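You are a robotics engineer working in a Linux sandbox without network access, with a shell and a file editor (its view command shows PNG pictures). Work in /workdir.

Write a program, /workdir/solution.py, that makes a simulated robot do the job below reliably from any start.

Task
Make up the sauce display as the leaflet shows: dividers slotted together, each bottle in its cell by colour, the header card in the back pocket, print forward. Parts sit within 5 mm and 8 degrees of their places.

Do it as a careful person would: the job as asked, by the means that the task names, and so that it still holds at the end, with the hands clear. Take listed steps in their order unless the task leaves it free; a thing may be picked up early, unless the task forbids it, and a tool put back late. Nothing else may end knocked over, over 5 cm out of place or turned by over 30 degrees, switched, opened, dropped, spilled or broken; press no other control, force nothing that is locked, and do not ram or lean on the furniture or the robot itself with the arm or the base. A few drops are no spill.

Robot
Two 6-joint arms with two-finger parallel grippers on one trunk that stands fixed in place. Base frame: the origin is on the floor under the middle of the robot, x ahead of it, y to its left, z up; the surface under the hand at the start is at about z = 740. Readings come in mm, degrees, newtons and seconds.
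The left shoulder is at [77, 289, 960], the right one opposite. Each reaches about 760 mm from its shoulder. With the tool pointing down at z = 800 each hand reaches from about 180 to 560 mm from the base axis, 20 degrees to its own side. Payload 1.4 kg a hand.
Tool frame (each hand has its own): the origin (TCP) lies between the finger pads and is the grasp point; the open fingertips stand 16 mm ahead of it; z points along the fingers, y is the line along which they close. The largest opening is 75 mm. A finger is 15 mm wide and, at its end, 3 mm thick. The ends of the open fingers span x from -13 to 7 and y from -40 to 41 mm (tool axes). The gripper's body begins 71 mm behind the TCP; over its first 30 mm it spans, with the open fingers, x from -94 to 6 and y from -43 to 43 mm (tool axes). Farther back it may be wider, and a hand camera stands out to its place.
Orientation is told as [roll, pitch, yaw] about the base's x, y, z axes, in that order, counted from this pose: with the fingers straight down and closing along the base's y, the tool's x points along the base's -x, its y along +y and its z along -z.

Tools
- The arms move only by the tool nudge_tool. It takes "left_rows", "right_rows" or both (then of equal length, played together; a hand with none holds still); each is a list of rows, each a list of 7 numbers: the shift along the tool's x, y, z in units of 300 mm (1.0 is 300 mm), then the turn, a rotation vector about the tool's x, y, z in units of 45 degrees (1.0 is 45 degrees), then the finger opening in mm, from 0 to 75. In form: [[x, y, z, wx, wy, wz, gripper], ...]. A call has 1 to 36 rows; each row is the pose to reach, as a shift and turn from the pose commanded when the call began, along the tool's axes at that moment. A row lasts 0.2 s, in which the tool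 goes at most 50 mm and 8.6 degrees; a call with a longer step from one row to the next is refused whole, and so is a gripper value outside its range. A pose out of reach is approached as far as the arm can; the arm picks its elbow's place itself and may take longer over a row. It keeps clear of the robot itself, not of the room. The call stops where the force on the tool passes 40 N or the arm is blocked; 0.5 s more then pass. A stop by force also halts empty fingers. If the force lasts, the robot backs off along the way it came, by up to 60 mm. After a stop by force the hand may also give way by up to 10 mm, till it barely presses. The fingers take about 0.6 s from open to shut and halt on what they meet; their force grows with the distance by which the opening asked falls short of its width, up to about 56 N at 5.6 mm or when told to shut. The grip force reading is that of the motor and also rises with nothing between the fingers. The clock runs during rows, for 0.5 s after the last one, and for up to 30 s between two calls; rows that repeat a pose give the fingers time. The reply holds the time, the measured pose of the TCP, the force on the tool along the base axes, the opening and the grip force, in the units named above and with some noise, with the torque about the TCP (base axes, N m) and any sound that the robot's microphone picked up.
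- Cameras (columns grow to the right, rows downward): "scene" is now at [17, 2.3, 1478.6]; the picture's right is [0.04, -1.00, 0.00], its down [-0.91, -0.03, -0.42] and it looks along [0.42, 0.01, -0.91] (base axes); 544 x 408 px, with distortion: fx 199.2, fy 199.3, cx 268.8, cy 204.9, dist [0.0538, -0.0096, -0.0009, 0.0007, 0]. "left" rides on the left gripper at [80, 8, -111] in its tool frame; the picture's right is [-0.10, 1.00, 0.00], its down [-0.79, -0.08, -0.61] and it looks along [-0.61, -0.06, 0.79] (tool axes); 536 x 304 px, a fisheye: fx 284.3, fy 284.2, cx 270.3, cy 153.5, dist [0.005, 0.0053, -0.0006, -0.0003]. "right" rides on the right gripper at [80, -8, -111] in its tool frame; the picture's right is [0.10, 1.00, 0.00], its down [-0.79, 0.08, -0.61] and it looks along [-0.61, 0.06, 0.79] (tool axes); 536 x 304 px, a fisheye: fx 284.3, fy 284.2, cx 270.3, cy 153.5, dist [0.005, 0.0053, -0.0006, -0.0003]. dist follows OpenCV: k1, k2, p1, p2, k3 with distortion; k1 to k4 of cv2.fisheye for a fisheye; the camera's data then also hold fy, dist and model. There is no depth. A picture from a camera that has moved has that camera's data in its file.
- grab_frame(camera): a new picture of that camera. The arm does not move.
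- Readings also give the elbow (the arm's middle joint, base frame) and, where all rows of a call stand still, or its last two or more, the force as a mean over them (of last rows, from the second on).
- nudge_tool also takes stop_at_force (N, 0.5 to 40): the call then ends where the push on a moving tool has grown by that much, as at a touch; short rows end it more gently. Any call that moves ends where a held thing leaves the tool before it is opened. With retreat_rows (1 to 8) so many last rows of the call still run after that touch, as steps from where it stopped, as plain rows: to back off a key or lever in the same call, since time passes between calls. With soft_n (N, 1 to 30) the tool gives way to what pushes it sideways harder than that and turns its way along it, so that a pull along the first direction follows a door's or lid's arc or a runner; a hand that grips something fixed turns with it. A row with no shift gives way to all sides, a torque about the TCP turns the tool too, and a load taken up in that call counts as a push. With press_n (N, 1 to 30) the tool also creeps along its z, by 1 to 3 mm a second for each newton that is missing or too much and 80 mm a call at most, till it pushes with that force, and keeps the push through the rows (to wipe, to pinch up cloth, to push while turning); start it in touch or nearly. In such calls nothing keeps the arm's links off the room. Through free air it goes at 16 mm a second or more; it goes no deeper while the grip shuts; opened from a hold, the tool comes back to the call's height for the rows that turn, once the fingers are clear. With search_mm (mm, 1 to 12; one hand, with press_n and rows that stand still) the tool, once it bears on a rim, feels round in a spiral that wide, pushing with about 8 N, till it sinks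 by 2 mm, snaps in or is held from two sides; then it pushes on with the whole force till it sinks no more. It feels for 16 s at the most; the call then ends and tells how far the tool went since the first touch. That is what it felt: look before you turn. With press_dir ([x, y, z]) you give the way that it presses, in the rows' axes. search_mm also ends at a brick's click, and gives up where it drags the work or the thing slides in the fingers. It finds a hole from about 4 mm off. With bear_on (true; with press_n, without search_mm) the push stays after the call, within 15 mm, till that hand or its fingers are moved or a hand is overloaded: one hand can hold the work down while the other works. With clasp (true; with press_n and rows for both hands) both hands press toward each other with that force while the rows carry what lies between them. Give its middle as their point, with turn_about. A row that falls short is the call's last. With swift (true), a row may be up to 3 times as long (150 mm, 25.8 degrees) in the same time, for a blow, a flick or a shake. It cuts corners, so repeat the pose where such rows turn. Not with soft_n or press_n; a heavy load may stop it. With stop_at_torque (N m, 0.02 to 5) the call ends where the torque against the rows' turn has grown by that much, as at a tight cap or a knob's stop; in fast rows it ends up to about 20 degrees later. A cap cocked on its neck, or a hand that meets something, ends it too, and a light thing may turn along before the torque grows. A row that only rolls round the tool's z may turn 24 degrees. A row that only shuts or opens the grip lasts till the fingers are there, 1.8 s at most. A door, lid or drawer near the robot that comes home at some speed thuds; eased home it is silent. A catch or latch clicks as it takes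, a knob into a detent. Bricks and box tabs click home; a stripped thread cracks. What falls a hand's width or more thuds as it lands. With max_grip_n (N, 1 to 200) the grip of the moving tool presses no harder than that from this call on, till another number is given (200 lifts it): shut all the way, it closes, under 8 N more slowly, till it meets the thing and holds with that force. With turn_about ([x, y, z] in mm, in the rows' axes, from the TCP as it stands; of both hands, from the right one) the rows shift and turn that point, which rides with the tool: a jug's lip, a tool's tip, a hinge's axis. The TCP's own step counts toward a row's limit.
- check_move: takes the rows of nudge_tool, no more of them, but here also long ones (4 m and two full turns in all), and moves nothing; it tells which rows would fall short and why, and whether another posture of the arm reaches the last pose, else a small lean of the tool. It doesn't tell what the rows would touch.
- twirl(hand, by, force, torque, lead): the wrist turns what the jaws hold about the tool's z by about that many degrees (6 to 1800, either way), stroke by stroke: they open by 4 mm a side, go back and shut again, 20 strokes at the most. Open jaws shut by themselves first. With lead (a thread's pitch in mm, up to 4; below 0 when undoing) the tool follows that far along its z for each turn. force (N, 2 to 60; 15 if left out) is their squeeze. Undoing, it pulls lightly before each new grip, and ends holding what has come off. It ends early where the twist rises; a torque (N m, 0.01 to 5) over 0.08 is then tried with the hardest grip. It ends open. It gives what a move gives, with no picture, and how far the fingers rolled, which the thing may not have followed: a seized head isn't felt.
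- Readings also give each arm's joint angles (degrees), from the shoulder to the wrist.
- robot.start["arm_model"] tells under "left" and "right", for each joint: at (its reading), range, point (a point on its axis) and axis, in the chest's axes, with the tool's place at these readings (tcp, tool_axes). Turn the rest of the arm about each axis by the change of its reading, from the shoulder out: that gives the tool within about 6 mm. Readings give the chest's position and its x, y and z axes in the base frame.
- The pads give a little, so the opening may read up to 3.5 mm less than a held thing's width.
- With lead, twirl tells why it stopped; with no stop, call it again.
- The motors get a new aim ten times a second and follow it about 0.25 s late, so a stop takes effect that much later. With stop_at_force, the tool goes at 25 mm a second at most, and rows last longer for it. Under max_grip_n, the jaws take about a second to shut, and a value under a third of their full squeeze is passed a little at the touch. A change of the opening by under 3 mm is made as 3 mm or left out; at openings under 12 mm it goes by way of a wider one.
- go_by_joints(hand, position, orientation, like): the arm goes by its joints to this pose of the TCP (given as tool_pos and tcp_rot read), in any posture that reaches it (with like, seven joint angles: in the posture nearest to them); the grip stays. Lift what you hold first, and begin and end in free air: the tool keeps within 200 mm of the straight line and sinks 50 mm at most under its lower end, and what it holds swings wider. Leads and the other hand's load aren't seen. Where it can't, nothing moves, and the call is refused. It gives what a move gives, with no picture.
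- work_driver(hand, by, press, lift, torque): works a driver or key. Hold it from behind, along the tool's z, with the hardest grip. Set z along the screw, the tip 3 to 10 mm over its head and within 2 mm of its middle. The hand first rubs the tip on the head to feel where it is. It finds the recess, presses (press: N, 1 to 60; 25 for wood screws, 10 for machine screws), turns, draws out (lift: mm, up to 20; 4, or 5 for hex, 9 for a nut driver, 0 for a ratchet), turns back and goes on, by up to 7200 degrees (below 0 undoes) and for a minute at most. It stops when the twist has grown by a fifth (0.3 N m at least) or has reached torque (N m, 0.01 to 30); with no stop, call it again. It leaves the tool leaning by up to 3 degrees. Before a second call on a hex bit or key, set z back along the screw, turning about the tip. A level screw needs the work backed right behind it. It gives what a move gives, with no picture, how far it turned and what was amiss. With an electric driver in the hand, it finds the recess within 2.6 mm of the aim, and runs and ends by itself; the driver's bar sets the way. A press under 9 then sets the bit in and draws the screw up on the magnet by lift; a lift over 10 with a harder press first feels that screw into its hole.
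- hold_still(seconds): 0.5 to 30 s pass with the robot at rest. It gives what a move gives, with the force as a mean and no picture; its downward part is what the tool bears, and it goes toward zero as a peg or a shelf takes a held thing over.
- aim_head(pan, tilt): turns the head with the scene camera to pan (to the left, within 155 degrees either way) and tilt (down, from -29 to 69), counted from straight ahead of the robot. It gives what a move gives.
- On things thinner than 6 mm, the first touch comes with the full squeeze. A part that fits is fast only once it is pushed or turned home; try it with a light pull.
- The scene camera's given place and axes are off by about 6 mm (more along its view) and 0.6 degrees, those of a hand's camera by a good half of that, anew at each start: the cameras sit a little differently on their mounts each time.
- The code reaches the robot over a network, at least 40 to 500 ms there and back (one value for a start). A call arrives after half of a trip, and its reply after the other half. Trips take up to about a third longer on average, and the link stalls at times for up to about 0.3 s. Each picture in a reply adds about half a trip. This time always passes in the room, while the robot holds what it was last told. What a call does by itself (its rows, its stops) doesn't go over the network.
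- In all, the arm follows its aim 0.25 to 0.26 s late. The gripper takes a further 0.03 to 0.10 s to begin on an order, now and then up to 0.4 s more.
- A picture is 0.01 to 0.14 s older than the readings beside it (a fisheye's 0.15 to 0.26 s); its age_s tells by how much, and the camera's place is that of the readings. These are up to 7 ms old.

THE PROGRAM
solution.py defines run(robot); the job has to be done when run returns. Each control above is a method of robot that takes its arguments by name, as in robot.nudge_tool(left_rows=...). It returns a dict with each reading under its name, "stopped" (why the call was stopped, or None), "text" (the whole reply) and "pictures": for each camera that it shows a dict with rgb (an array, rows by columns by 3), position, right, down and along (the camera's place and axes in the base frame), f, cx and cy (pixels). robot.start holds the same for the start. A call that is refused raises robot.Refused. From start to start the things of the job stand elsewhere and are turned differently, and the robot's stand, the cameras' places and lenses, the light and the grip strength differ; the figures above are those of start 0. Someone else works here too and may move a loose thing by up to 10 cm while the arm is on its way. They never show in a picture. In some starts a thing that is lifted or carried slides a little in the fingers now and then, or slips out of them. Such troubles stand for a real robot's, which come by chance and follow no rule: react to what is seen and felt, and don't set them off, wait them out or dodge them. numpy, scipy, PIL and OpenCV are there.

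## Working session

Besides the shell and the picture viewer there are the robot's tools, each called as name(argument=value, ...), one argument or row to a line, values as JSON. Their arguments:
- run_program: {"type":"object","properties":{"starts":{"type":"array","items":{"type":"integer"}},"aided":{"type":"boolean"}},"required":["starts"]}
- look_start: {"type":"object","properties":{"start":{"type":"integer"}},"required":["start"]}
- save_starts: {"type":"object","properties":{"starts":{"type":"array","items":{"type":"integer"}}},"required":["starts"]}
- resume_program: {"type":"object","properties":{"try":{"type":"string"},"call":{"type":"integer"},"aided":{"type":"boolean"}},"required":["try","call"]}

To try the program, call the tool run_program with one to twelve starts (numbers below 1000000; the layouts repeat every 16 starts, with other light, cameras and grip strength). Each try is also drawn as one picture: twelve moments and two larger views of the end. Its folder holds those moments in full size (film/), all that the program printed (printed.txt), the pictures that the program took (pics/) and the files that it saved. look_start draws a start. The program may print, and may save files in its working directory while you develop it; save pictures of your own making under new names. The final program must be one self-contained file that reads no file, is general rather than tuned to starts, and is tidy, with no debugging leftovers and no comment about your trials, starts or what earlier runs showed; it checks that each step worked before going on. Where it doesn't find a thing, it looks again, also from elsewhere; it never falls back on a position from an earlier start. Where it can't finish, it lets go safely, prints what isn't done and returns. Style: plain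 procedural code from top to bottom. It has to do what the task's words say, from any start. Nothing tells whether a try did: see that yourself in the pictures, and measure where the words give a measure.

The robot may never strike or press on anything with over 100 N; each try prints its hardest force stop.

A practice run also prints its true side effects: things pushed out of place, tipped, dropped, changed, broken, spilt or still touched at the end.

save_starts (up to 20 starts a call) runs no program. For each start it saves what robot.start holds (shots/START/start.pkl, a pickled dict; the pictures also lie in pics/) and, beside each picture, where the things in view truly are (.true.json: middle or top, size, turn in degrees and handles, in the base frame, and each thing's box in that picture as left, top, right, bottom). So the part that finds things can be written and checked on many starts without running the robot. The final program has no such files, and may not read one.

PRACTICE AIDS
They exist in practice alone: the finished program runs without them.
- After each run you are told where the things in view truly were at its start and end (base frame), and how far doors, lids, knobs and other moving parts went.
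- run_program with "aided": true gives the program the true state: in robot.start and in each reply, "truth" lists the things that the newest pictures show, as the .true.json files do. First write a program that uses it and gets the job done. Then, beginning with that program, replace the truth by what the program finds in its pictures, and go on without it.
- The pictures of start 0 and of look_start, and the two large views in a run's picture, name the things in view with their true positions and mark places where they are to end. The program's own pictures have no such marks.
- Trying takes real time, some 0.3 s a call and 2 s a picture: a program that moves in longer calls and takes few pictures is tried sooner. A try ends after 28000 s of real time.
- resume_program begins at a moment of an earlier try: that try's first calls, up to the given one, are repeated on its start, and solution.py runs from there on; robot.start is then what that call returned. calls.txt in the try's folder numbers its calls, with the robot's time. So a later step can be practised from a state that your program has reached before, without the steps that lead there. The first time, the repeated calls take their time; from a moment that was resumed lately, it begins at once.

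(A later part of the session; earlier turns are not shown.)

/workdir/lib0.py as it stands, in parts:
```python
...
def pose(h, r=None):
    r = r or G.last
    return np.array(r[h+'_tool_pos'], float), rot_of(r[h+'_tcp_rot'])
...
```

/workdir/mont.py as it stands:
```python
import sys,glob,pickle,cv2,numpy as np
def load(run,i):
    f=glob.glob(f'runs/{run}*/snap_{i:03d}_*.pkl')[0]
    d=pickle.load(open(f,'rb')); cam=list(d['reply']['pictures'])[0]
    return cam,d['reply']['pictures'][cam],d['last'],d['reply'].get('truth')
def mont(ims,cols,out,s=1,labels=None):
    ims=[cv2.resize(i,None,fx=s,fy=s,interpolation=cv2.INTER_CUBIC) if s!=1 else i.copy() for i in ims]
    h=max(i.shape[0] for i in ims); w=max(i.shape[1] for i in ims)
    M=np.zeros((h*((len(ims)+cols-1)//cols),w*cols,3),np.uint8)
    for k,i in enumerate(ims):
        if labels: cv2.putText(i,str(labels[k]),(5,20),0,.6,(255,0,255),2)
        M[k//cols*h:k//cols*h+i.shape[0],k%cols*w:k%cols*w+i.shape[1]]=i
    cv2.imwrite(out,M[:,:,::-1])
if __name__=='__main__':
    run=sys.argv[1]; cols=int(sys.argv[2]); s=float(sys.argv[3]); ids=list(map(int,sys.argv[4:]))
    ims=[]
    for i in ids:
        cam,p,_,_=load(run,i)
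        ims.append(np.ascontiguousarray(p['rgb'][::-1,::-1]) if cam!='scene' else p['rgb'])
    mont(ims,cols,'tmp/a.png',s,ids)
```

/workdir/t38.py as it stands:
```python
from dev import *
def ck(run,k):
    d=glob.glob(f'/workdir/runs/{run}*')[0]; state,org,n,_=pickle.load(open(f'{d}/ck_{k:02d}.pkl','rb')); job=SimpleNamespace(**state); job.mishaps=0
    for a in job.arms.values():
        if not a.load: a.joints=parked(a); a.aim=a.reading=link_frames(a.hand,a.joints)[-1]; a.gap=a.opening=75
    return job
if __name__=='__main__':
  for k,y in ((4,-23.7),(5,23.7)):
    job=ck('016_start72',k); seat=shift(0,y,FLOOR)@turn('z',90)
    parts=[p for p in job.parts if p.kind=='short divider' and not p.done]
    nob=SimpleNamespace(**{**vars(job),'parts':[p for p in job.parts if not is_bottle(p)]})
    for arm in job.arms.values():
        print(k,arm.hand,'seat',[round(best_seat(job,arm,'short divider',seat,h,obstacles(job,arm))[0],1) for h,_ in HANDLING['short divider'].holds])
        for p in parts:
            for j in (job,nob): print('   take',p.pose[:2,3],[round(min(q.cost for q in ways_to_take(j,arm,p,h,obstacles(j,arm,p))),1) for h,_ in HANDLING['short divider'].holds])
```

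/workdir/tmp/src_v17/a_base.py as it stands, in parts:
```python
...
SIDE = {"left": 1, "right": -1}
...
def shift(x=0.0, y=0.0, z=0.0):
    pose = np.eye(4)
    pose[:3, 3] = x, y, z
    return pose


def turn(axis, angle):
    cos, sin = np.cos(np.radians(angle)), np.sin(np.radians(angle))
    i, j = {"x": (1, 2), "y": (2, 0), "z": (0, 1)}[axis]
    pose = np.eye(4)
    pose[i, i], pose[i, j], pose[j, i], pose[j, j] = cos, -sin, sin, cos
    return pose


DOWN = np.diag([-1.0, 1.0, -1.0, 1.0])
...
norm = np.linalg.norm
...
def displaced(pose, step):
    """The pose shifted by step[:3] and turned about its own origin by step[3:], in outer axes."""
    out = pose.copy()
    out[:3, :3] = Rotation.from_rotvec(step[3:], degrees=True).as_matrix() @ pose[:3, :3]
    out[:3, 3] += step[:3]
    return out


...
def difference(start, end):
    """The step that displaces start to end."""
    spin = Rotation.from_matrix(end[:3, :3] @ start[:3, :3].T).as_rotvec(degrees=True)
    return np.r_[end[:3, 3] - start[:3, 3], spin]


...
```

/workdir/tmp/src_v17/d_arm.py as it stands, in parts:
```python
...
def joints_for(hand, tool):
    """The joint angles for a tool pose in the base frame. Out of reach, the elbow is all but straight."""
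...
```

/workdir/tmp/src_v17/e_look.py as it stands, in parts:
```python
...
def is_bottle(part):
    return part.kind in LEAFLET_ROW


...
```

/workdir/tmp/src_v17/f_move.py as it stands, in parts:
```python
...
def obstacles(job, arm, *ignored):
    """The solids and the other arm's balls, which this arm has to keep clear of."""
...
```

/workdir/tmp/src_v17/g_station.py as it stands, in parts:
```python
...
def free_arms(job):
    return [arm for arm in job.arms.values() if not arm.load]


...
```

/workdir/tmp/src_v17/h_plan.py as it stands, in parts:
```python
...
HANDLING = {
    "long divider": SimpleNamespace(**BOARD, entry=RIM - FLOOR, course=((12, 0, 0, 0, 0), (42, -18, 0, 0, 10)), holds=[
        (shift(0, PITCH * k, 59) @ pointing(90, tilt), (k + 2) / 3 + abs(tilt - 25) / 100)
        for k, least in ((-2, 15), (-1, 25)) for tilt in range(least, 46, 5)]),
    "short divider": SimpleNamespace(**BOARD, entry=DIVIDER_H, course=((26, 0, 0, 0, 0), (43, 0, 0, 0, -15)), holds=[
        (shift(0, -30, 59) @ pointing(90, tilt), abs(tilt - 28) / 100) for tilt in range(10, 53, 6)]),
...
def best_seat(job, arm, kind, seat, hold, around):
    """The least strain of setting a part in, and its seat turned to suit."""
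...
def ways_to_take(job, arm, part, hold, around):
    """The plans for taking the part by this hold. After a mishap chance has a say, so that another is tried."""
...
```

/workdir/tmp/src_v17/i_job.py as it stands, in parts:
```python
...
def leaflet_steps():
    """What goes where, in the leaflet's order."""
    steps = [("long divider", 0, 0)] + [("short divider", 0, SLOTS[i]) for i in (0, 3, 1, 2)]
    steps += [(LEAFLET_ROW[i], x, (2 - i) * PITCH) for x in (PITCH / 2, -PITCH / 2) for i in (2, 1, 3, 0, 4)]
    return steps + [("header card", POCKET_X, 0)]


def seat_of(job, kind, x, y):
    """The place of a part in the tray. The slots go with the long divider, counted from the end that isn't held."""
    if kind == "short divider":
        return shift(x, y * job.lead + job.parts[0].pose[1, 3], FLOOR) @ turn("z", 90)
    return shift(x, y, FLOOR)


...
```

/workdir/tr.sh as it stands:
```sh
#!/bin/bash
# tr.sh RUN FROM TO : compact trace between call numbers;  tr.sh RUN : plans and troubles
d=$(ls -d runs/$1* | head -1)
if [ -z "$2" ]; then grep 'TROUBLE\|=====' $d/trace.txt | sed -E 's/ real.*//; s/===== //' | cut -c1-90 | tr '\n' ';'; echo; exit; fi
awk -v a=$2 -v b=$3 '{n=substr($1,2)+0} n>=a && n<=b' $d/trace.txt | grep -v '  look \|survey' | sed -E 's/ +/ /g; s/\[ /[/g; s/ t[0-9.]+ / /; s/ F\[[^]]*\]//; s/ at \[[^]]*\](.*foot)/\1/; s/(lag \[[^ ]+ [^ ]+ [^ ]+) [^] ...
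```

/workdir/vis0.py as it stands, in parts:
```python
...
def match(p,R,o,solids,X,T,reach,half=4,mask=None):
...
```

```bash
cd /workdir; cat > t41.py <<'E'
import glob,re,sys
for pre in sys.argv[1:]:
  for d in sorted(glob.glob(f'runs/{pre}*')):
    L=open(d+'/trace.txt').read().split('\n')
    for i,l in enumerate(L):
        if 'aid cost' in l:
            plan=[x for x in L[:i] if '] plan ' in x][-1]
            M=[x for x in L[i:i+80] if re.search(r'\] +[LR] n\d+ at',x)]
            k=[j for j in range(len(M)-1) if M[j].split()[0]==M[j+1].split()[0]]
            if not k: continue
            k=k[0]
            f=lambda x:(re.search(r'\] +([LR]) n',x)[1],[float(v) for v in re.search(r'at \[([^]]*)\]',x)[1].split()],[float(v) for v in re.search(r'lag \[([^]]*)\]',x)[1].split()],[float(v) for v in re.search(r'F\[([^]]*)\]',x)[1].split()],float(re.search(r'gap (\S+)',x)[1]))
            s=f"{d[5:]} sk {re.search(r'skew (\d+)',plan)[1]:>2} {l.split()[-1]:>2} "
            for j in (0,1):
                g=f(M[k-2+j]); u=f(M[k+j]); p=[f(x) for x in M[:k-2] if f(x)[0]==g[0]][-1]
                s+=f"| {g[0]} x {p[1][0]:.0f}>{g[1][0]:.0f}>{u[1][0]:.0f} gap {g[4]:4.1f} lagz {u[2][2]:4.0f} F {u[3][0]:3.0f} {u[3][2]:3.0f} "
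            print(s)
E
python3 t41.py 016 019 015; python3 - <<'E'
import pickle
L,_=pickle.load(open('/workdir/runs/019_start89/log.pkl','rb'))
for n,name,k,r in L:
    if 785<=n<=789: print(n,{a:b for a,b in r.items() if 'force' in a or 'torque' in a or 'rot' in a}); 
E
```

```text
016_start64 sk  8  8 | R x 127>125>123 gap  6.1 lagz    0 F  -4  -1 | L x 126>123>122 gap  5.8 lagz    1 F  -2  -1 
016_start65 sk  8 16 | R x 128>126>121 gap  5.8 lagz    2 F  -1  -0 | L x 128>126>124 gap 14.8 lagz    2 F   0   0 
016_start66 sk  8 12 | R x 126>124>118 gap  6.2 lagz    4 F  -6  -1 | L x 129>125>113 gap 11.5 lagz    4 F -10  -2 
016_start67 sk  8 20 | R x 126>121>120 gap  4.5 lagz    4 F   4  -0 | L x 130>125>123 gap 19.3 lagz   10 F  -5  -2 
016_start68 sk  0 20 | R x 124>124>125 gap  2.8 lagz    8 F  -6  -1 | L x 127>126>122 gap 18.3 lagz    7 F  -0  -0 
016_start69 sk 12 12 | L x 127>125>124 gap  9.9 lagz   10 F   2  -0 | R x 127>124>122 gap  9.2 lagz    1 F   3   0 
016_start70 sk 20 24 | L x 129>126>120 gap 17.2 lagz    8 F   2  -2 | R x 130>127>123 gap 22.6 lagz    7 F   0  -1 
016_start71 sk 12 12 | R x 127>125>121 gap  9.9 lagz    9 F  -1  -1 | L x 126>125>123 gap 10.8 lagz    8 F  -1  -1 
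016_start73 sk  8 16 | L x 126>124>121 gap  5.6 lagz    3 F   0  -0 | R x 128>126>121 gap 15.4 lagz   11 F   1  -1 
016_start78 sk 24 20 | L x 130>127>122 gap 20.4 lagz   10 F   2  -1 | R x 128>126>122 gap 18.1 lagz    9 F   7  -2 
016_start79 sk  0 16 | R x 124>125>128 gap  2.6 lagz    6 F  -2  -2 | L x 126>125>122 gap 14.4 lagz    7 F  -0   0 
019_start82 sk  8 12 | R x 124>123>115 gap  6.4 lagz    2 F  -2   0 | L x 128>125>117 gap 10.8 lagz    5 F  -1  -2 
019_start83 sk  8 20 | R x 128>125>123 gap  5.8 lagz    8 F   0  -1 | L x 129>127>124 gap 20.3 lagz    9 F  -2  -2 
019_start84 sk  0 20 | R x 125>125>128 gap  2.4 lagz    7 F  -5  -1 | L x 129>128>124 gap 19.0 lagz    5 F   4   1 
019_start86 sk 20 24 | L x 128>126>122 gap 17.4 lagz    8 F  -1  -1 | R x 132>128>124 gap 21.8 lagz    7 F   1  -1 
019_start88 sk 16 24 | R x 129>126>119 gap 13.6 lagz    5 F  -1  -0 | L x 131>128>127 gap 24.1 lagz    5 F  -2  -1 
019_start89 sk  8 16 | L x 126>122>121 gap  5.4 lagz   78 F  14 -12 | R x 128>123>122 gap 14.1 lagz   76 F   2 -12 
019_start90 sk  0 20 | R x 126>126>126 gap  2.7 lagz    8 F   1  -1 | L x 127>126>120 gap 18.2 lagz    9 F  -1   0 
019_start91 sk 16 12 | L x 127>125>120 gap 14.4 lagz    7 F  -2  -1 | R x 127>126>124 gap 11.1 lagz    6 F  -1  -1 
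019_start92 sk  8  8 | R x 125>122>122 gap  5.4 lagz    4 F  -2  -1 | L x 125>124>123 gap  6.8 lagz    4 F  -0  -0 
019_start94 sk 24 20 | L x 132>129>125 gap 21.4 lagz    6 F   0  -0 | R x 130>128>122 gap 18.5 lagz    7 F  -0  -0 
019_start94 sk  8 12 | L x 56>50>47 gap  4.1 lagz    4 F  -2  -2 | R x 56>52>48 gap 11.5 lagz    6 F  -2  -1 
019_start95 sk  0 16 | R x 123>124>126 gap  2.2 lagz    6 F  -4  -2 | L x 126>124>121 gap 14.1 lagz    5 F   2   0 
015_start53 sk 12 12 | L x 128>125>120 gap  9.7 lagz    4 F   4  -0 | R x 128>123>120 gap  9.0 lagz    3 F   1   0 
015_start54 sk 20 24 | L x 129>125>122 gap 16.7 lagz   10 F   0  -2 | R x 131>128>125 gap 22.4 lagz    8 F   0  -1 
015_start62 sk 24 20 | L x 129>127>119 gap 21.1 lagz   11 F   2  -1 | R x 128>127>120 gap 18.4 lagz   10 F  -2  -2 
785 {'left_tcp_rot': [68.9, -88.5, -151.8], 'left_wrist_force': [0.5, 0.0, 0.1], 'left_wrist_torque': [0.0, -0.02, -0.03], 'left_gripper_force': 0.1, 'right_tcp_rot': [-9.2, -77.9, 83.9], 'right_wrist_force': [-2.4, -0.8, 0.6], 'right_wrist_torque': [-0.01, -0.02, 0.04], 'right_gripper_force': 0.1}
786 {'left_tcp_rot': [79.7, -87.3, -164.4], 'left_wrist_force': [2.5, 0.5, -0.6], 'left_mean force': [0.8, 0.36, 0.11], 'left_wrist_torque': [0.06, 0.0, -0.76], 'left_gripper_force': 12.1, 'right_tcp_rot': [-9.3, -77.9, 84.0], 'right_wrist_force': [-2.5, -0.3, 0.1], 'right_mean force': [-2.28, -0.26, 0.24], 'right_wrist_torque': [0.01, 0.0, -0.02], 'right_gripper_force': 0.1}
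787 {'left_tcp_rot': [78.7, -87.4, -163.3], 'left_wrist_force': [1.7, 0.8, -0.6], 'left_mean force': [1.94, 0.64, -0.03], 'left_wrist_torque': [-0.06, -0.07, -0.56], 'left_gripper_force': 12.8, 'right_tcp_rot': [-3.9, -78.3, 80.3], 'right_wrist_force': [-1.7, -1.7, 0.6], 'right_mean force': [-1.1, -0.54, 0.12], 'right_wrist_torque': [-0.01, 0.05, 0.55], 'right_gripper_force': 10.4}
788 {'left_tcp_rot': [-50.1, -83.7, -32.5], 'left_wrist_force': [14.4, -3.4, -12.4], 'left_wrist_torque': [-0.07, -0.16, -0.86], 'left_gripper_force': 13.9, 'right_tcp_rot': [12.2, -72.1, 62.1], 'right_wrist_force': [2.3, 1.2, -11.7], 'right_wrist_torque': [0.13, 0.07, 0.85], 'right_gripper_force': 12.2}
789 {'left_tcp_rot': [35.1, -87.9, -119.2], 'left_wrist_force': [-0.2, 0.1, 7.4], 'left_wrist_torque': [0.09, 0.24, -0.37], 'left_gripper_force': 6.4, 'right_tcp_rot': [-6.2, -76.8, 82.8], 'right_wrist_force': [-4.4, -1.1, 6.1], 'right_wrist_torque': [-0.06, 0.07, 0.27], 'right_gripper_force': 5.6}
```

```bash
cd /workdir; ls runs/019_start89 runs/019_start89/film | head -50; ls runs/019_start89/pics | grep -E '^(77[0-9]|78[0-9]|79[0-9])' | head -40
```

```text
runs/019_start89:
calls.txt
ck_01.pkl
ck_02.pkl
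ck_03.pkl
ck_04.pkl
ck_05.pkl
ck_06.pkl
ck_07.pkl
ck_08.pkl
ck_09.pkl
ck_10.pkl
ck_11.pkl
ck_12.pkl
ck_13.pkl
ck_14.pkl
ck_15.pkl
ck_16.pkl
film
film.png
log.pkl
pics
printed.txt
snaps.pkl
solution.py
trace.txt

runs/019_start89/film:
00_0s.png
01_70s.png
02_196s.png
03_349s.png
04_551s.png
05_698s.png
06_976s.png
07_1185s.png
08_1338s.png
09_1373s.png
10_1442s.png
11_1480s.png
778_left.json
778_left.png
779_right.json
779_right.png
783_scene.json
783_scene.png
786_right.json
786_right.png
788_right.json
788_right.png
794_right.json
794_right.png
795_left.json
795_left.png
798_right.json
798_right.png
799_left.json
799_left.png
```

```bash
cd /workdir; cat dev.py; cat > t42.py <<'E'
from dev import *
import re
def data(d):
    L,_=pickle.load(open(d+'/log.pkl','rb')); R={n:r for n,name,k,r in L if name=='nudge_tool'}
    prev={}; out=[]; ctx=''
    for l in open(d+'/trace.txt'):
        m=re.match(r'\[(\d+)\] -- (\w+)',l)
        if m: ctx=m[2]
        m=re.match(r'\[(\d+)\] +([LR]) n(\d+) at \[([^]]*)\] lag \[([^]]*)\]',l)
        if not m: continue
        h='left' if m[2]=='L' else 'right'; r=R[int(m[1])]; ro,pi,ya=r[h+'_tcp_rot']
        P=shift(*r[h+'_tool_pos'])@turn('z',ya)@turn('y',pi)@turn('x',ro)@DOWN
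        lag=np.array(m[5].split(),float); q=joints_for(h,P); qa=joints_for(h,displaced(P,lag))
        if h in prev: out.append((h,ctx,int(m[3]),q,q-prev[h][0],qa-q,lag,difference(prev[h][1],P),'foot' in l,int(m[1])))
        prev[h]=q,P
    return out
if __name__=='__main__':
  np.set_printoptions(precision=2,suppress=True,linewidth=200)
  for d in sorted(glob.glob('runs/019*'))[:8]:
    D=data(d)
    for h in SIDE:
        E=[e for e in D if e[0]==h and e[1]!='lower' and norm(e[6][:3])<20]
        dq=np.array([e[4] for e in E]); lq=np.array([e[5] for e in E])
        s=d[-2:]+h[0]
        for j in range(6):
            a=lq[(dq[:,j]>1.5)&(dq[:,j]<15),j]; b=lq[(dq[:,j]<-1.5)&(dq[:,j]>-15),j]
            s+=' | %5.2f %5.2f s%.2f'%(np.median(a),np.median(b),np.sqrt((a.var()+b.var())/2))
        print(s)
E
python3 t42.py
```

```text
import os; os.environ.setdefault('OMP_NUM_THREADS','1'); os.environ.setdefault('OPENBLAS_NUM_THREADS','1')
import glob,pickle,time,sys
for f in sorted(glob.glob('/workdir/src/[a-y]_*.py')): exec(compile(open(f).read(),f,'exec'))
from mont import mont,load
np.set_printoptions(precision=2,suppress=True,linewidth=170)
def overlay(p,camera,solids,s=3,box=None,show=None,flip=True):
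    im=cv2.resize(p['rgb'],None,fx=s,fy=s,interpolation=cv2.INTER_CUBIC)
    sh=solids if show is None else show
    if sh:
        X=np.vstack([x['points'] for x in sh]); T=np.vstack([x['tangents'] for x in sh])
        i,_,lk=match_edges(p,camera,solids,X,T,2,True); off,hh=best_offsets(lk,2)
        for (u,v),o,h in zip((project(p,camera,X[i])+.5)*s-.5,off,hh): cv2.circle(im,(int(round(u)),int(round(v))),1,(255,255,255) if h>.6 and abs(o)<1 else (255,0,255) if h>.6 else (0,255,255),-1)
    if box is not None: im=im[int(max(0,box[1])*s):int(box[3]*s),int(max(0,box[0])*s):int(box[2]*s)]
    return np.ascontiguousarray(im[::-1,::-1] if p['model']=='fisheye' and flip else im)
def true_parts(tr,org):
    out=[]
    for t in tr:
        if t['name'] in('display tray','leaflet') or not('bottle' in t['name'] or t['name'] in SHAPES): continue
        n=t['name']; k=n.split()[0] if 'bottle' in n else n
        c=np.array(t['centre'])-org; c[2]=t['foot_top_z'][0]-740
        if n=='header card': c[2]=6
        out.append((k,shift(*c)@turn('z',90 if n=='short divider' else 0)))
    return out
def mkjob(s=0):
    job=new_job(SimpleNamespace(start=pickle.load(open(f'/workdir/shots/{s%16}/start.pkl','rb')))); job.mishaps=0; return job
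def truth_of(s):
    import json
    T={}
    for f in glob.glob(f'/workdir/shots/{s%16}/pics/*.true.json'):
        for t in json.load(open(f))['things']: T[t['name'],tuple(t['centre'])]=t
    T=list(T.values()); x,y,_=[t for t in T if t['name']=='long divider'][0]['centre']
    return T,np.array([x+130,y,740.])
def snaps(run):
    d=glob.glob(f'/workdir/runs/{run}*')[0]; S,org=pickle.load(open(d+'/snaps.pkl','rb'))
    try: idx=pickle.load(open(d+'/idx.pkl','rb'))
    except Exception:
        idx={int(cv2.imread(f).sum()):f for f in glob.glob(d+'/pics/*.png')}; pickle.dump(idx,open(d+'/idx.pkl','wb'))
    out=[]
    for n,p,key,cam,kind,pose,rest,hands,a,truth in S:
        out.append(SimpleNamespace(n=n,p=p,file=idx[key],cam=cam,kind=kind,pose=pose,rest=rest,hands=hands,args=a,truth=truth,org=org,run=run))
    return out
def unpack(s):
    p=dict(s.p,rgb=cv2.imread(s.file)[...,::-1].copy())
    others=BENCH+STATION+solids_of([new_part(k,T) for k,T in s.rest])+[x for g,T,own in s.hands for x in placed(gripper(g,'unknown',1 if own else 4),T)]
    return p,others,new_part(s.kind,s.pose.copy())
def crop(s,part=None,size=360,half=None):
    p,others,pt=unpack(s); pt=part or pt; body=solids_of([pt]); u=project(p,s.cam,edge_points(body)); u=u[u[:,0]>-500]
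    c=(u.min(0)+u.max(0))/2; h=half or max(u.max(0)-u.min(0))/2+12; k=size/(2*h)
    im=overlay(p,s.cam,others+body,k,show=body,flip=False)
    im=cv2.getRectSubPix(im,(size,size),tuple(map(float,c*k))); im=np.ascontiguousarray(im[::-1,::-1])
    cv2.putText(im,f'{s.run}:{s.n}',(3,14),0,.5,(255,255,255),1); return im
81l |  0.07   nan snan |  0.15 -0.34 s0.23 |  0.03 -0.39 s0.30 |  0.27  0.01 s0.30 |  0.12 -0.25 s0.10 |  0.08 -0.52 s0.06
81r |  0.17 -0.06 s0.01 |  0.36 -0.64 s0.14 | -0.00 -0.07 s0.00 |   nan -0.40 snan |  0.20 -0.03 s0.05 |   nan -0.29 snan
82l |  0.07 -0.09 s0.13 |  0.24 -0.49 s0.32 |  0.42 -0.10 s0.45 | -0.08 -0.37 s0.43 |  0.12 -0.16 s1.21 |  0.02 -0.11 s0.20
82r |  0.12 -0.08 s0.16 |  0.22 -0.34 s0.27 |  0.10 -0.38 s0.39 |  0.16 -0.30 s0.42 |  0.21 -0.11 s0.77 |  0.10  0.02 s0.27
83l |  0.17 -0.08 s0.06 |  0.41 -0.37 s0.21 | -0.06 -0.53 s0.24 |  0.25 -0.10 s0.35 |  0.20 -0.20 s0.13 |  0.18 -0.12 s0.19
83r |  0.21  0.05 s0.13 |  0.34 -0.54 s0.22 |  0.13 -0.44 s0.29 |  0.26 -0.22 s0.37 |  0.14 -0.14 s0.35 |  0.11 -0.03 s0.21
84l |  0.26 -0.17 s0.11 |  0.13 -0.53 s0.27 |  0.35 -0.23 s0.36 |  0.24 -0.49 s0.53 |  0.08 -0.16 s0.18 |  0.10 -0.20 s0.23
84r |  0.04 -0.11 s0.14 |  0.30 -0.52 s0.25 |  0.32 -0.43 s0.41 |  0.12 -0.39 s0.39 |  0.21 -0.10 s0.17 |  0.14 -0.09 s0.28
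86l |  0.09 -0.31 s0.07 |  0.27 -0.53 s0.24 |  0.46 -0.24 s0.47 | -0.10 -0.31 s0.53 |  0.11 -0.11 s0.33 |  0.21 -0.10 s0.39
86r |  0.03 -0.13 s0.08 |  0.31 -0.56 s0.28 |  0.07 -0.37 s0.38 |  0.01 -0.27 s0.44 |  0.15 -0.11 s0.15 |  0.15 -0.12 s0.27
88l |  0.16 -0.19 s0.09 |  0.39 -0.44 s0.24 |  0.28 -0.29 s0.33 |  0.07 -0.35 s0.39 |  0.21 -0.09 s0.13 |  0.01 -0.11 s0.22
88r |  0.10 -0.26 s0.09 |  0.31 -0.50 s0.23 | -0.07 -0.51 s0.37 | -0.03 -0.15 s0.45 |  0.16 -0.10 s0.64 | -0.00 -0.18 s0.21
89l |  0.16 -0.17 s0.13 |  0.31 -0.56 s0.30 |  0.11 -0.26 s0.40 |  0.05 -0.42 s0.50 |  0.00 -0.29 s0.43 |  0.37 -0.10 s0.23
89r |  0.11 -0.30 s0.07 |  0.40 -0.36 s0.20 |  0.06 -0.43 s0.37 |  0.09 -0.24 s0.42 |  0.23 -0.07 s0.32 |  0.26  0.03 s0.14
90l |  0.23 -0.12 s0.09 |  0.25 -0.52 s0.26 |  0.08 -0.52 s0.26 |  0.25 -0.18 s0.59 |  0.13 -0.27 s0.14 |  0.17 -0.07 s0.20
90r |  0.12 -0.28 s0.08 |  0.24 -0.58 s0.31 | -0.22 -0.43 s0.46 |  0.65  0.23 s0.42 |  0.04 -0.03 s0.34 |  0.09 -0.25 s0.23
numpy/_core/fromnumeric.py:3860: RuntimeWarning: Mean of empty slice.
  return _methods._mean(a, axis=axis, dtype=dtype,
numpy/_core/_methods.py:144: RuntimeWarning: invalid value encountered in scalar divide
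  ret = ret.dtype.type(ret / rcount)
/workdir/t42.py:27: RuntimeWarning: Degrees of freedom <= 0 for slice
  s+=' | %5.2f %5.2f s%.2f'%(np.median(a),np.median(b),np.sqrt((a.var()+b.var())/2))
numpy/_core/_methods.py:180: RuntimeWarning: invalid value encountered in divide
  arrmean = um.true_divide(arrmean, div, out=arrmean,
numpy/_core/_methods.py:214: RuntimeWarning: invalid value encountered in scalar divide
  ret = ret.dtype.type(ret / rcount)
```

```bash
cd /workdir; cat > t43.py <<'E'
from t42 import *
np.set_printoptions(precision=1,suppress=True,linewidth=200)
from collections import defaultdict
G=defaultdict(list)
for d in sorted(glob.glob('runs/'+sys.argv[1]+'*')):
    for e in data(d):
        h,ctx,n,q,dq,lq,lag,mv,foot,call=e
        aimmv=mv+lag
        if aimmv[2]>20 and norm(aimmv[:2])<0.3 and norm(aimmv[3:])<.2:
            out=turn('z',q[0])[:3,:3]
            G[ctx,round(aimmv[2])].append(np.r_[out.T@mv[:3],out.T@mv[3:]])
for k,v in sorted(G.items()):
    v=np.array(v)
    if len(v)>2: print(k,len(v),'mean',v.mean(0),'sd',v.std(0))
E
python3 t43.py 019; python3 t43.py 016
```

```text
('let_go', 30) 24 mean [-1.4  0.2 25.3 -0.   0.4  0. ] sd [0.5 0.5 0.8 0.1 0.1 0.1]
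('let_go', 45) 200 mean [-1.1  0.1 39.9 -0.   0.5  0. ] sd [0.7 0.6 1.4 0.1 0.2 0.1]
('set_in', 30) 25 mean [-3.6 -0.1 23.5 -0.1  1.  -0. ] sd [1.4 0.7 1.7 0.1 0.5 0.1]
('set_in', 70) 22 mean [-4.4  0.  60.4 -0.   1.5 -0. ] sd [1.8 0.6 3.1 0.1 0.6 0.1]
('set_in', 120) 27 mean [ -3.2   0.  111.5   0.    1.4   0.1] sd [1.4 0.6 2.5 0.1 0.5 0.1]
('set_in', 180) 3 mean [ -1.6  -0.1 169.5  -0.2   1.7  -0.1] sd [1.2 0.3 0.6 0.2 0.2 0.1]
('take', 30) 130 mean [-5.3 -0.  21.5 -0.   1.5 -0. ] sd [1.1 0.5 2.4 0.1 0.3 0.1]
('take', 37) 60 mean [-1.6  0.3 31.8  0.   0.5  0. ] sd [0.7 0.7 1.7 0.1 0.2 0.1]
('take', 40) 3 mean [ 0.4  0.7 32.5  0.1  0.6  0.3] sd [1.5 1.7 2.9 0.3 0.3 0.6]
('take', 85) 17 mean [-3.5 -0.5 70.4 -0.4  1.4 -0.1] sd [ 2.2  1.7 22.8  1.1  2.2  1.7]
('withdraw', 30) 7 mean [-0.8 -0.4 23.9  0.   0.4 -0.1] sd [0.6 0.4 0.7 0.  0.2 0.1]
('let_go', 30) 20 mean [-1.2  0.1 25.3 -0.   0.3 -0. ] sd [0.7 0.5 0.8 0.  0.1 0.1]
('let_go', 45) 189 mean [-1.2 -0.1 39.7  0.   0.5 -0. ] sd [0.8 0.6 1.4 0.1 0.2 0.1]
('lower', 54) 3 mean [ 0.2 -0.7 45.9 -0.1  1.1  0. ] sd [1.  0.3 1.  0.1 0.2 0.1]
('lower', 55) 7 mean [-0.2 -0.2 47.1  0.   1.  -0.1] sd [0.7 0.5 0.8 0.1 0.2 0.2]
('lower', 56) 5 mean [ 0.4 -0.1 48.3 -0.   1.1 -0. ] sd [0.7 0.6 1.7 0.1 0.3 0.2]
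('lower', 57) 7 mean [ 0.9 -0.8 48.7 -0.1  1.1 -0.2] sd [0.6 0.3 0.8 0.1 0.2 0.2]
('lower', 58) 3 mean [ 0.3 -0.  49.5 -0.   0.9 -0.1] sd [0.3 0.7 1.4 0.1 0.3 0.2]
('set_in', 30) 23 mean [-3.8 -0.2 23.1 -0.1  1.1 -0. ] sd [2.5 0.5 4.  0.1 0.7 0.1]
('set_in', 70) 26 mean [-4.7 -0.  60.2  0.   1.5  0. ] sd [1.6 0.5 2.9 0.1 0.4 0.1]
('set_in', 120) 25 mean [ -3.4  -0.1 110.2  -0.    1.6   0. ] sd [1.1 0.7 1.9 0.1 0.3 0.1]
('take', 30) 122 mean [-5.5 -0.1 21.2 -0.   1.5  0. ] sd [1.3 0.7 2.5 0.1 0.3 0.1]
('take', 37) 59 mean [-1.7  0.2 31.7  0.   0.6  0. ] sd [0.6 0.6 1.  0.1 0.1 0.1]
('take', 85) 14 mean [-3.3 -0.7 79.3 -0.2  0.4 -0.2] sd [3.2 1.4 3.1 0.5 0.6 1.5]
('withdraw', 30) 6 mean [-0.2 -0.1 23.6 -0.   0.6  0. ] sd [0.6 0.4 0.8 0.  0.3 0.1]
```

```bash
cd /workdir; cat > t44.py <<'E'
from t38 import *
job=ck(sys.argv[1],int(sys.argv[2])); job.lead=getattr(job,'lead',1)
steps=leaflet_steps(); kind,x,y=steps[int(sys.argv[2])-1]; seat=seat_of(job,kind,x,y); print(kind,seat[:3,3])
parts=[p for p in job.parts if p.kind==kind and not p.done]
print([(p.kind[0],p.pose[:2,3].round()) for p in job.parts if not p.done])
nob=SimpleNamespace(**{**vars(job),'parts':[p for p in job.parts if not is_bottle(p)]})
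for er in (50,25,0):
  job.elbow_room=nob.elbow_room=er
  for arm in free_arms(job):
    print(er,arm.hand,'seat',[round(float(best_seat(job,arm,kind,seat,h,obstacles(job,arm))[0]),1) for h,_ in HANDLING[kind].holds])
    for p in parts:
        if p.pose[1,3]*SIDE[arm.hand]>0:
          for j in (job,nob): print('   take',p.pose[:2,3],[round(float(min(q.cost for q in ways_to_take(j,arm,p,h,obstacles(j,arm,p)))),1) for h,_ in HANDLING[kind].holds])
E
python3 t44.py 019_start81 2
```

```text
short divider [  0.   -72.46   9.5 ]
[('h', array([125.,   0.])), ('s', array([  95., -250.])), ('s', array([  95., -195.])), ('s', array([ 95., 195.])), ('s', array([ 95., 250.])), ('r', array([-165., -186.])), ('r', array([-41., 248.])), ('r', array([-10., 163.])), ('r', array([   2., -202.])), ('g', array([-160.,  293.])), ('g', array([-151.,  218.])), ('g', array([ -72., -179.])), ('g', array([  86., -333.])), ('y', array([112., 316.])), ('y', array([-115., -297.]))]
50 right seat [inf, inf, inf, inf, inf, inf, inf, inf]
   take [  95. -250.] [inf, inf, 0.7, 0.8, 1.1, inf, inf, inf]
   take [  95. -250.] [inf, inf, 0.4, 0.3, 0.2, 0.2, 0.2, 0.2]
   take [  95. -195.] [inf, inf, 1.5, inf, inf, inf, inf, inf]
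   take [  95. -195.] [inf, inf, 0.8, 0.3, 0.3, 0.3, 0.2, 0.2]
25 right seat [inf, inf, inf, inf, inf, inf, inf, inf]
   take [  95. -250.] [inf, inf, 0.7, 0.8, 1.1, inf, inf, inf]
   take [  95. -250.] [inf, inf, 0.4, 0.3, 0.2, 0.2, 0.2, 0.2]
   take [  95. -195.] [inf, inf, 1.5, inf, inf, inf, inf, inf]
   take [  95. -195.] [inf, inf, 0.8, 0.3, 0.3, 0.3, 0.2, 0.2]
0 right seat [inf, inf, inf, inf, inf, inf, inf, inf]
   take [  95. -250.] [inf, inf, 0.7, 0.8, 1.1, inf, inf, inf]
   take [  95. -250.] [inf, inf, 0.4, 0.3, 0.2, 0.2, 0.2, 0.2]
   take [  95. -195.] [inf, inf, 1.5, inf, inf, inf, inf, inf]
   take [  95. -195.] [inf, inf, 0.8, 0.3, 0.3, 0.3, 0.2, 0.2]
```

```bash
cd /workdir; W=210 ./tr.sh 019_start90 70 116; grep -h 'out of reach' runs/019_start90/trace.txt | head -3 | cut -c1-520
```

```text
[70] part  L6/0.17 R119/0.95 foot [1.7 -0.1 9.6] up [-0.5 -0.2] yaw -90 e [0.5 -0.2 -0.4] tilt 0 yaw -90.0
[70] ===== ck 2  real 144s
[70] plan green right cost 0.36 hold [0. 0. 105.] tilt 25 angle 15 skew 0 part [-10.3 -181.6 0. ] seat [-160. -420. 0.]
[70] -- take
[71] R n6 at [-36.2 -189.3 161.7] lag [1. 1.2 -2.5] gap 62.0 
[72] part green R122/0.70 foot [-10.5 -180.7 -0. ] up [-0. 0.] yaw 90 e [-0.5 0.3 -0. ] tilt 0 yaw 168.0
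[73] R n4 at [-27. -183.5 134.7] lag [3.4 0.3 -1.6] gap 62.0 
[74] part green R132/0.70 foot [-10.5 -180.8 -0.1] up [-0. 0.1] yaw 90 e [-0.5 0.3 -0.1] tilt 0 yaw 168.0
[75] R n4 at [-16. -180.6 117.5] lag [3.1 -1.3 -1.6] gap 62.0 
[76] R n3 at [-12. -181.5 110.7] lag [2. -1.1 -2.] gap 62.0 
[77] R n3 at [-10.9 -181. 103.5] lag [2.4 -0.8 -0.6] gap 62.0 
[78] R n2 at [-9.2 -180.9 103.5] lag [0.7 -0.9 -0.6] gap 24.1 
[79] R n5 at [-13.7 -183.4 122.3] lag [4.5 2.8 11.2] gap 24.1 
[81] part green R98/0.67 L0/0.00 R98/0.69 L0/0.00 R98/0.67 L0/0.00 R123/0.64 L0/0.00 R131/0.34 L0/0.00 R126/0.32 L0/0.00 foot [-16.8 -185.3 18.3] up [1.1 1. ] yaw 105 e [0.3 0.6 0.3] tilt 2 yaw 168.0
[81] -- set_in
[82] R n11 lag [0.3 -0.7 5.3] gap 24.1 foot [-124.6 -259.5 194.9]
[83] R n11 lag [2.6 -0.9 1.8] gap 24.1 foot [-165. -419.4 37. ]
[83] -- lower
[85] part green R98/0.76 L0/0.00 foot [-163.1 -418.5 37.5] up [1. 0.1] yaw 135 e [0.8 -0.4 0.4] tilt 1 yaw -163.0
[86] R n3 lag [2.6 -0. 1.4] gap 24.1 foot [-160. -420.6 32.4]
[87] R n4 lag [2.7 0. 0.4] gap 24.1 foot [-159.4 -420. 24.3]
[89] part green R98/0.85 L0/0.00 foot [-158.2 -419.8 24.6] up [-0.3 0.1] yaw 135 e [1.5 0.3 -0.4] tilt 1 yaw -163.0
[90] R n4 lag [2.7 0.2 0.5] gap 24.1 foot [-160.2 -420.2 15.4]
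[91] R n4 lag [3.1 0. 0.6] gap 24.1 foot [-160.3 -419.8 6.2]
[92] R n3 lag [3.2 0.1 1.3] gap 24.1 foot [-160.6 -420.2 0. ]
[92] -- let_go
[93] R n2 at [-159.8 -419.7 104.6] lag [3.2 0.1 1.3] gap 40.0 
[94] R n6 at [-162.1 -419.2 146.7] lag [1.6 -0.4 2.8] gap 40.0 
[96] part green R108/0.97 L0/0.00 foot [-160.7 -419.7 -0.1] up [-0. -0.1] yaw 135 e [1.2 0.2 -0.1] tilt 0 yaw -163.0
[96] plan  right cost 2.06 hold [0. -30. 59.] tilt 46 angle 180 skew 0 part [95. -195. 6.] seat [0. -71.2 9.5]
[96] -- take
[97] R n15 at [-19.6 -225.7 176.6] lag [0.9 1.3 0.9] gap 30.2 
[98] R n5 at [19.2 -197.1 107. ] lag [2.2 2.3 -0.3] gap 30.2 
[99] part  R68/0.91 foot [94.4 -195.1 6. ] up [0. 0.1] yaw 180 e [-0.6 -0.1 -0. ] tilt 0 yaw 0.0
[100] R n4 at [41. -192.9 89.7] lag [1.1 0.3 -1.6] gap 30.2 
[101] part  R93/0.69 R71/0.77 foot [93.6 -195. 5.9] up [-0. -0.] yaw 180 e [-1.4 -0. -0.1] tilt 0 yaw 0.0
[102] R n4 at [51.8 -194.1 74.6] lag [2.9 -0.9 -1.6] gap 30.2 
[103] R n3 at [60.4 -195.7 69. ] lag [1.9 -0.3 -1.6] gap 30.2 
[104] R n3 at [63.7 -195.7 64.4] lag [1.8 0.3 -1.] gap 30.2 
[105] R n2 at [64.7 -194.7 64.3] lag [0.8 -0.7 -0.9] gap 2.3 
[106] R n6 at [62.1 -195.1 94.1] lag [2.4 0.4 7.1] gap 2.3 
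[108] part  R34/0.74 L6/1.00 foot [91.1 -195.9 35.4] up [0.6 -0.1] yaw 0 e [-1.6 0. 0.4] tilt 1 yaw 0.0
[108] -- set_in
[108] -- show_load
[109] R n7 lag [-1.5 -0.2 2.9] gap 2.3 foot [50.4 -222.3 153.2]
[110] R n12 lag [-0.3 0. -1.] gap 2.3 foot [-151.8 -46.1 109.6]
[111] TROUBLE a move ended early: out of reach
[114] TRUTH l[2,0,44]y-90 s[95,250,40]y0 s[95,195,40]y0 s[-136,-8,82]y0 s[95,-250,40]y0 h[125,0,98]y-90 r[-152,287,56] r[-16,183,56] g[-160,171,56] g[-47,371,56] y[-112,-264,56] y[5,277,56] g[58,-364,56] r[-147
[115] L n2 lag [-2.4 2. -5.4] gap 2.3 foot [2.3 0.2 9.7]
[116] R n2 lag [0.1 -0.3 -0.1] gap 2.3 foot [-138.2 -7. 50.5]
[116] -- put_back
[116] -- set_in
[111] TROUBLE a move ended early: out of reach
[150] TROUBLE a move ended early: out of reach
[188] TROUBLE a move ended early: out of reach
```

```bash
cd /workdir; python3 - <<'E'
from dev import *
L,_=pickle.load(open('/workdir/runs/019_start90/log.pkl','rb'))
for n,name,k,r in L:
    if n in(111,150,188,227): print(n,r['text'][:700],'\n', r['right_joint angles'],r['left_joint angles'],r['left_elbow'],r['right_elbow'])
E
W=210 ./tr.sh 019_start90 245 300 | grep -v ' part '
```

```text
111 clock: 181.4
left_tool_pos: [468.8, 243.0, 805.9]
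left_tcp_rot: [2.2, -14.8, -92.8]
left_wrist_force: [0.4, -0.3, 2.8]
left_wrist_torque: [0.06, 0.03, 0.04]
left_finger_gap: 2.3
left_gripper_force: 31.9
left_joint angles: [8.0, 37.1, 0.0, 94.8, 44.5, 75.5, -84.1]
left_elbow: [237.0, 274.9, 1170.9]
right_tool_pos: [300.0, 145.3, 854.6]
right_tcp_rot: [2.3, -46.5, -3.1]
right_wrist_force: [-1.5, -2.4, 0.3]
right_wrist_torque: [-0.02, 0.03, -0.01]
right_finger_gap: 2.3
right_gripper_force: 31.3
right_joint angles: [71.4, 44.3, 0.0, 77.4, 39.6, 133.4, 66.0]
right_elbow: [124.9, -106.2, 1149.0]
right hand out of reach, approached as far as the arm can: row 4 (row 4: the arm would meet the robot's 
 [71.4, 44.3, 0.0, 77.4, 39.6, 133.4, 66.0] [8.0, 37.1, 0.0, 94.8, 44.5, 75.5, -84.1] [237.0, 274.9, 1170.9] [124.9, -106.2, 1149.0]
150 clock: 232.1
left_tool_pos: [469.1, 243.1, 806.1]
left_tcp_rot: [2.2, -14.8, -92.8]
left_wrist_force: [-0.4, -0.5, 2.6]
left_wrist_torque: [0.06, 0.03, -0.01]
left_finger_gap: 2.3
left_gripper_force: 31.5
left_joint angles: [8.0, 37.1, 0.0, 94.8, 44.5, 75.5, -84.1]
left_elbow: [237.9, 275.0, 1171.0]
right_tool_pos: [299.8, 148.2, 855.2]
right_tcp_rot: [1.7, -46.9, -2.5]
right_wrist_force: [-1.1, -2.5, 0.3]
right_wrist_torque: [-0.03, 0.04, 0.01]
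right_finger_gap: 2.3
right_gripper_force: 30.9
right_joint angles: [71.7, 45.1, 0.0, 76.0, 40.5, 134.0, 66.0]
right_elbow: [124.9, -104.1, 1146.0]
right hand out of reach, approached as far as the arm can: row 4 (row 4: the arm would meet the robot' 
 [71.7, 45.1, 0.0, 76.0, 40.5, 134.0, 66.0] [8.0, 37.1, 0.0, 94.8, 44.5, 75.5, -84.1] [237.9, 275.0, 1171.0] [124.9, -104.1, 1146.0]
188 clock: 279.6
left_tool_pos: [469.3, 243.2, 806.1]
left_tcp_rot: [2.3, -14.8, -92.8]
left_wrist_force: [-1.2, 0.4, 2.4]
left_wrist_torque: [0.08, 0.01, 0.01]
left_finger_gap: 2.3
left_gripper_force: 31.6
left_joint angles: [8.0, 37.1, 0.0, 94.7, 44.4, 75.5, -84.1]
left_elbow: [237.9, 275.0, 1171.0]
right_tool_pos: [301.4, 147.3, 856.7]
right_tcp_rot: [2.3, -47.6, -3.1]
right_wrist_force: [-1.5, -2.9, 1.3]
right_wrist_torque: [0.06, 0.24, 0.03]
right_finger_gap: 2.3
right_gripper_force: 31.7
right_joint angles: [71.6, 44.6, 0.0, 76.9, 39.5, 134.6, 65.9]
right_elbow: [124.9, -105.2, 1148.0]
right hand out of reach, approached as far as the arm can: row 4 (row 4: the arm would meet the robot's b 
 [71.6, 44.6, 0.0, 76.9, 39.5, 134.6, 65.9] [8.0, 37.1, 0.0, 94.7, 44.4, 75.5, -84.1] [237.9, 275.0, 1171.0] [124.9, -105.2, 1148.0]
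227 clock: 328.6
left_tool_pos: [469.7, 243.2, 806.0]
left_tcp_rot: [2.3, -14.8, -92.8]
left_wrist_force: [1.0, 0.6, 3.5]
left_wrist_torque: [0.03, 0.04, 0.02]
left_finger_gap: 2.3
left_gripper_force: 31.3
left_joint angles: [8.0, 37.1, 0.0, 94.7, 44.4, 75.5, -84.1]
left_elbow: [237.9, 275.0, 1171.0]
right_tool_pos: [297.4, 149.6, 855.6]
right_tcp_rot: [2.2, -47.0, -2.9]
right_wrist_force: [-1.3, -3.7, 0.2]
right_wrist_torque: [0.0, 0.01, 0.01]
right_finger_gap: 2.3
right_gripper_force: 31.5
right_joint angles: [72.0, 45.1, 0.0, 76.0, 40.5, 134.1, 66.5]
right_elbow: [123.9, -103.0, 1146.2]
right hand out of reach, approached as far as the arm can: row 4 (row 4: the arm would meet the robot's bod 
 [72.0, 45.1, 0.0, 76.0, 40.5, 134.1, 66.5] [8.0, 37.1, 0.0, 94.7, 44.4, 75.5, -84.1] [237.9, 275.0, 1171.0] [123.9, -103.0, 1146.2]
[245] R n4 lag [-2.2 -3. -3.4] gap 2.3 foot [101.7 -194. 11.8]
[246] R n3 lag [-2.7 -2.9 -3.1] gap 2.3 foot [102.2 -194.3 5.9]
[246] -- let_go
[247] R n2 at [72.7 -199.1 65.9] lag [-1.8 -2.9 -1.8] gap 18.3 
[248] R n6 at [71.4 -199.3 103.2] lag [1. 0.3 7.7] gap 18.3 
[248] -- look_round
[249] R n8 at [88.8 -313.9 153.6] lag [1.8 -2.2 7.4] gap 74.5 
[250] -- take
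[251] R n7 at [34.5 -203.3 107.2] lag [-1.2 0. 2.8] gap 29.5 
[253] R n4 at [47.4 -199.3 92.8] lag [1.4 -1.6 0.5] gap 29.5 
[255] R n4 at [64.6 -199.2 77.1] lag [-0.4 -2.7 -1.3] gap 29.5 
[256] R n3 at [68.4 -199.6 69.9] lag [-0.8 -2.8 -2.1] gap 29.5 
[257] R n3 at [69.8 -200.7 63. ] lag [1.3 -1.3 -0.5] gap 29.5 
[258] R n2 at [70.4 -199. 62.4] lag [0.7 -3. 0.1] gap 2.3 
[259] R n6 at [69.2 -197.8 92.8] lag [1. -1.1 6.7] gap 2.3 
[261] -- set_in
[261] -- show_load
[262] R n7 lag [-1.2 -1.7 4.3] gap 2.3 foot [59.1 -216.8 152.7]
[263] R n12 lag [-0.5 -1.2 0.7] gap 2.3 foot [-153.4 -63.6 108.1]
[264] R n5 lag [0.6 -0.4 0.3] gap 2.3 foot [-135.9 -19.2 37.5]
[267] R n6 lag [-0.1 -0.5 4.8] gap 2.3 foot [-155. -64.6 102.6]
[268] R n7 lag [1.8 -0.7 6.8] gap 2.3 foot [-46. -80.8 150.5]
[269] R n5 lag [1.1 -0.4 -1.5] gap 2.3 foot [0.1 -70.1 106.1]
[269] -- lower
[272] R n3 lag [-0.3 -2.4 -3.9] gap 2.3 foot [1.7 -68. 103.3]
[273] R n3 lag [0.2 -1.6 -1.5] gap 2.3 foot [-0.5 -71. 95.5]
[274] R n3 lag [0.1 -1.2 -4.] gap 2.3 foot [-0.1 -70.6 92.5]
[275] R n3 lag [-0.2 -1.6 -3.1] gap 2.3 foot [0.2 -69.8 86. ]
[278] R n3 lag [-0.9 -1.9 -3.3] gap 2.3 foot [0.6 -70. 80.6]
[279] R n3 lag [-0.6 -1.3 -2.7] gap 2.3 foot [-0. -71.1 74.6]
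[280] R n3 lag [-0. -0.5 -2.2] gap 2.3 foot [-0.6 -71.4 68.5]
[281] R n3 lag [-0.7 -0.7 -2.3] gap 2.3 foot [0.6 -70.5 63. ]
[282] R n3 lag [-1.6 -0.4 -3.] gap 2.3 foot [1. -70.8 58.2]
[283] R n3 lag [-1.2 -0.7 -3.3] gap 2.3 foot [-0.4 -70.2 53. ]
[284] R n3 lag [-1.3 -1.2 -2.3] gap 2.3 foot [-0.1 -69.5 51.6]
[285] R n4 lag [-0.6 -0.7 -1.3] gap 2.3 foot [-0.8 -69.5 45.4]
[286] R n5 lag [-1.1 -0.9 -3.8] gap 2.3 foot [0. -69. 39.]
[287] R n3 lag [-1.7 -0.9 -6.9] gap 2.3 foot [0.5 -69.4 38.8]
[288] R n4 lag [-1.7 -0.8 -14.9] gap 2.3 foot [0.6 -69.5 38. ]
[289] R n10 lag [-0.3 0.1 6.6] gap 2.3 foot [0.3 -69.1 111.9]
[289] -- show_load
[290] R n6 lag [-2. -2.5 3.8] gap 2.3 foot [-28.9 -104.5 179.1]
[291] R n9 lag [-2.9 -1.8 -3.5] gap 2.3 foot [-131.6 -17.6 41.2]
[294] R n6 lag [-1.5 -0.7 3.7] gap 2.3 foot [-148. -62.8 108.1]
[295] R n7 lag [1.6 -0.4 6.7] gap 2.3 foot [-47. -80.5 150.1]
[296] R n5 lag [2. -0.8 -0.9] gap 2.3 foot [-1.9 -68.9 105.1]
[296] -- lower
[299] R n3 lag [-0.3 -2.1 -3.5] gap 2.3 foot [2.9 -68.7 102.6]
[300] R n3 lag [-1.2 -1.5 -4.2] gap 2.3 foot [1. -71. 97.8]
```

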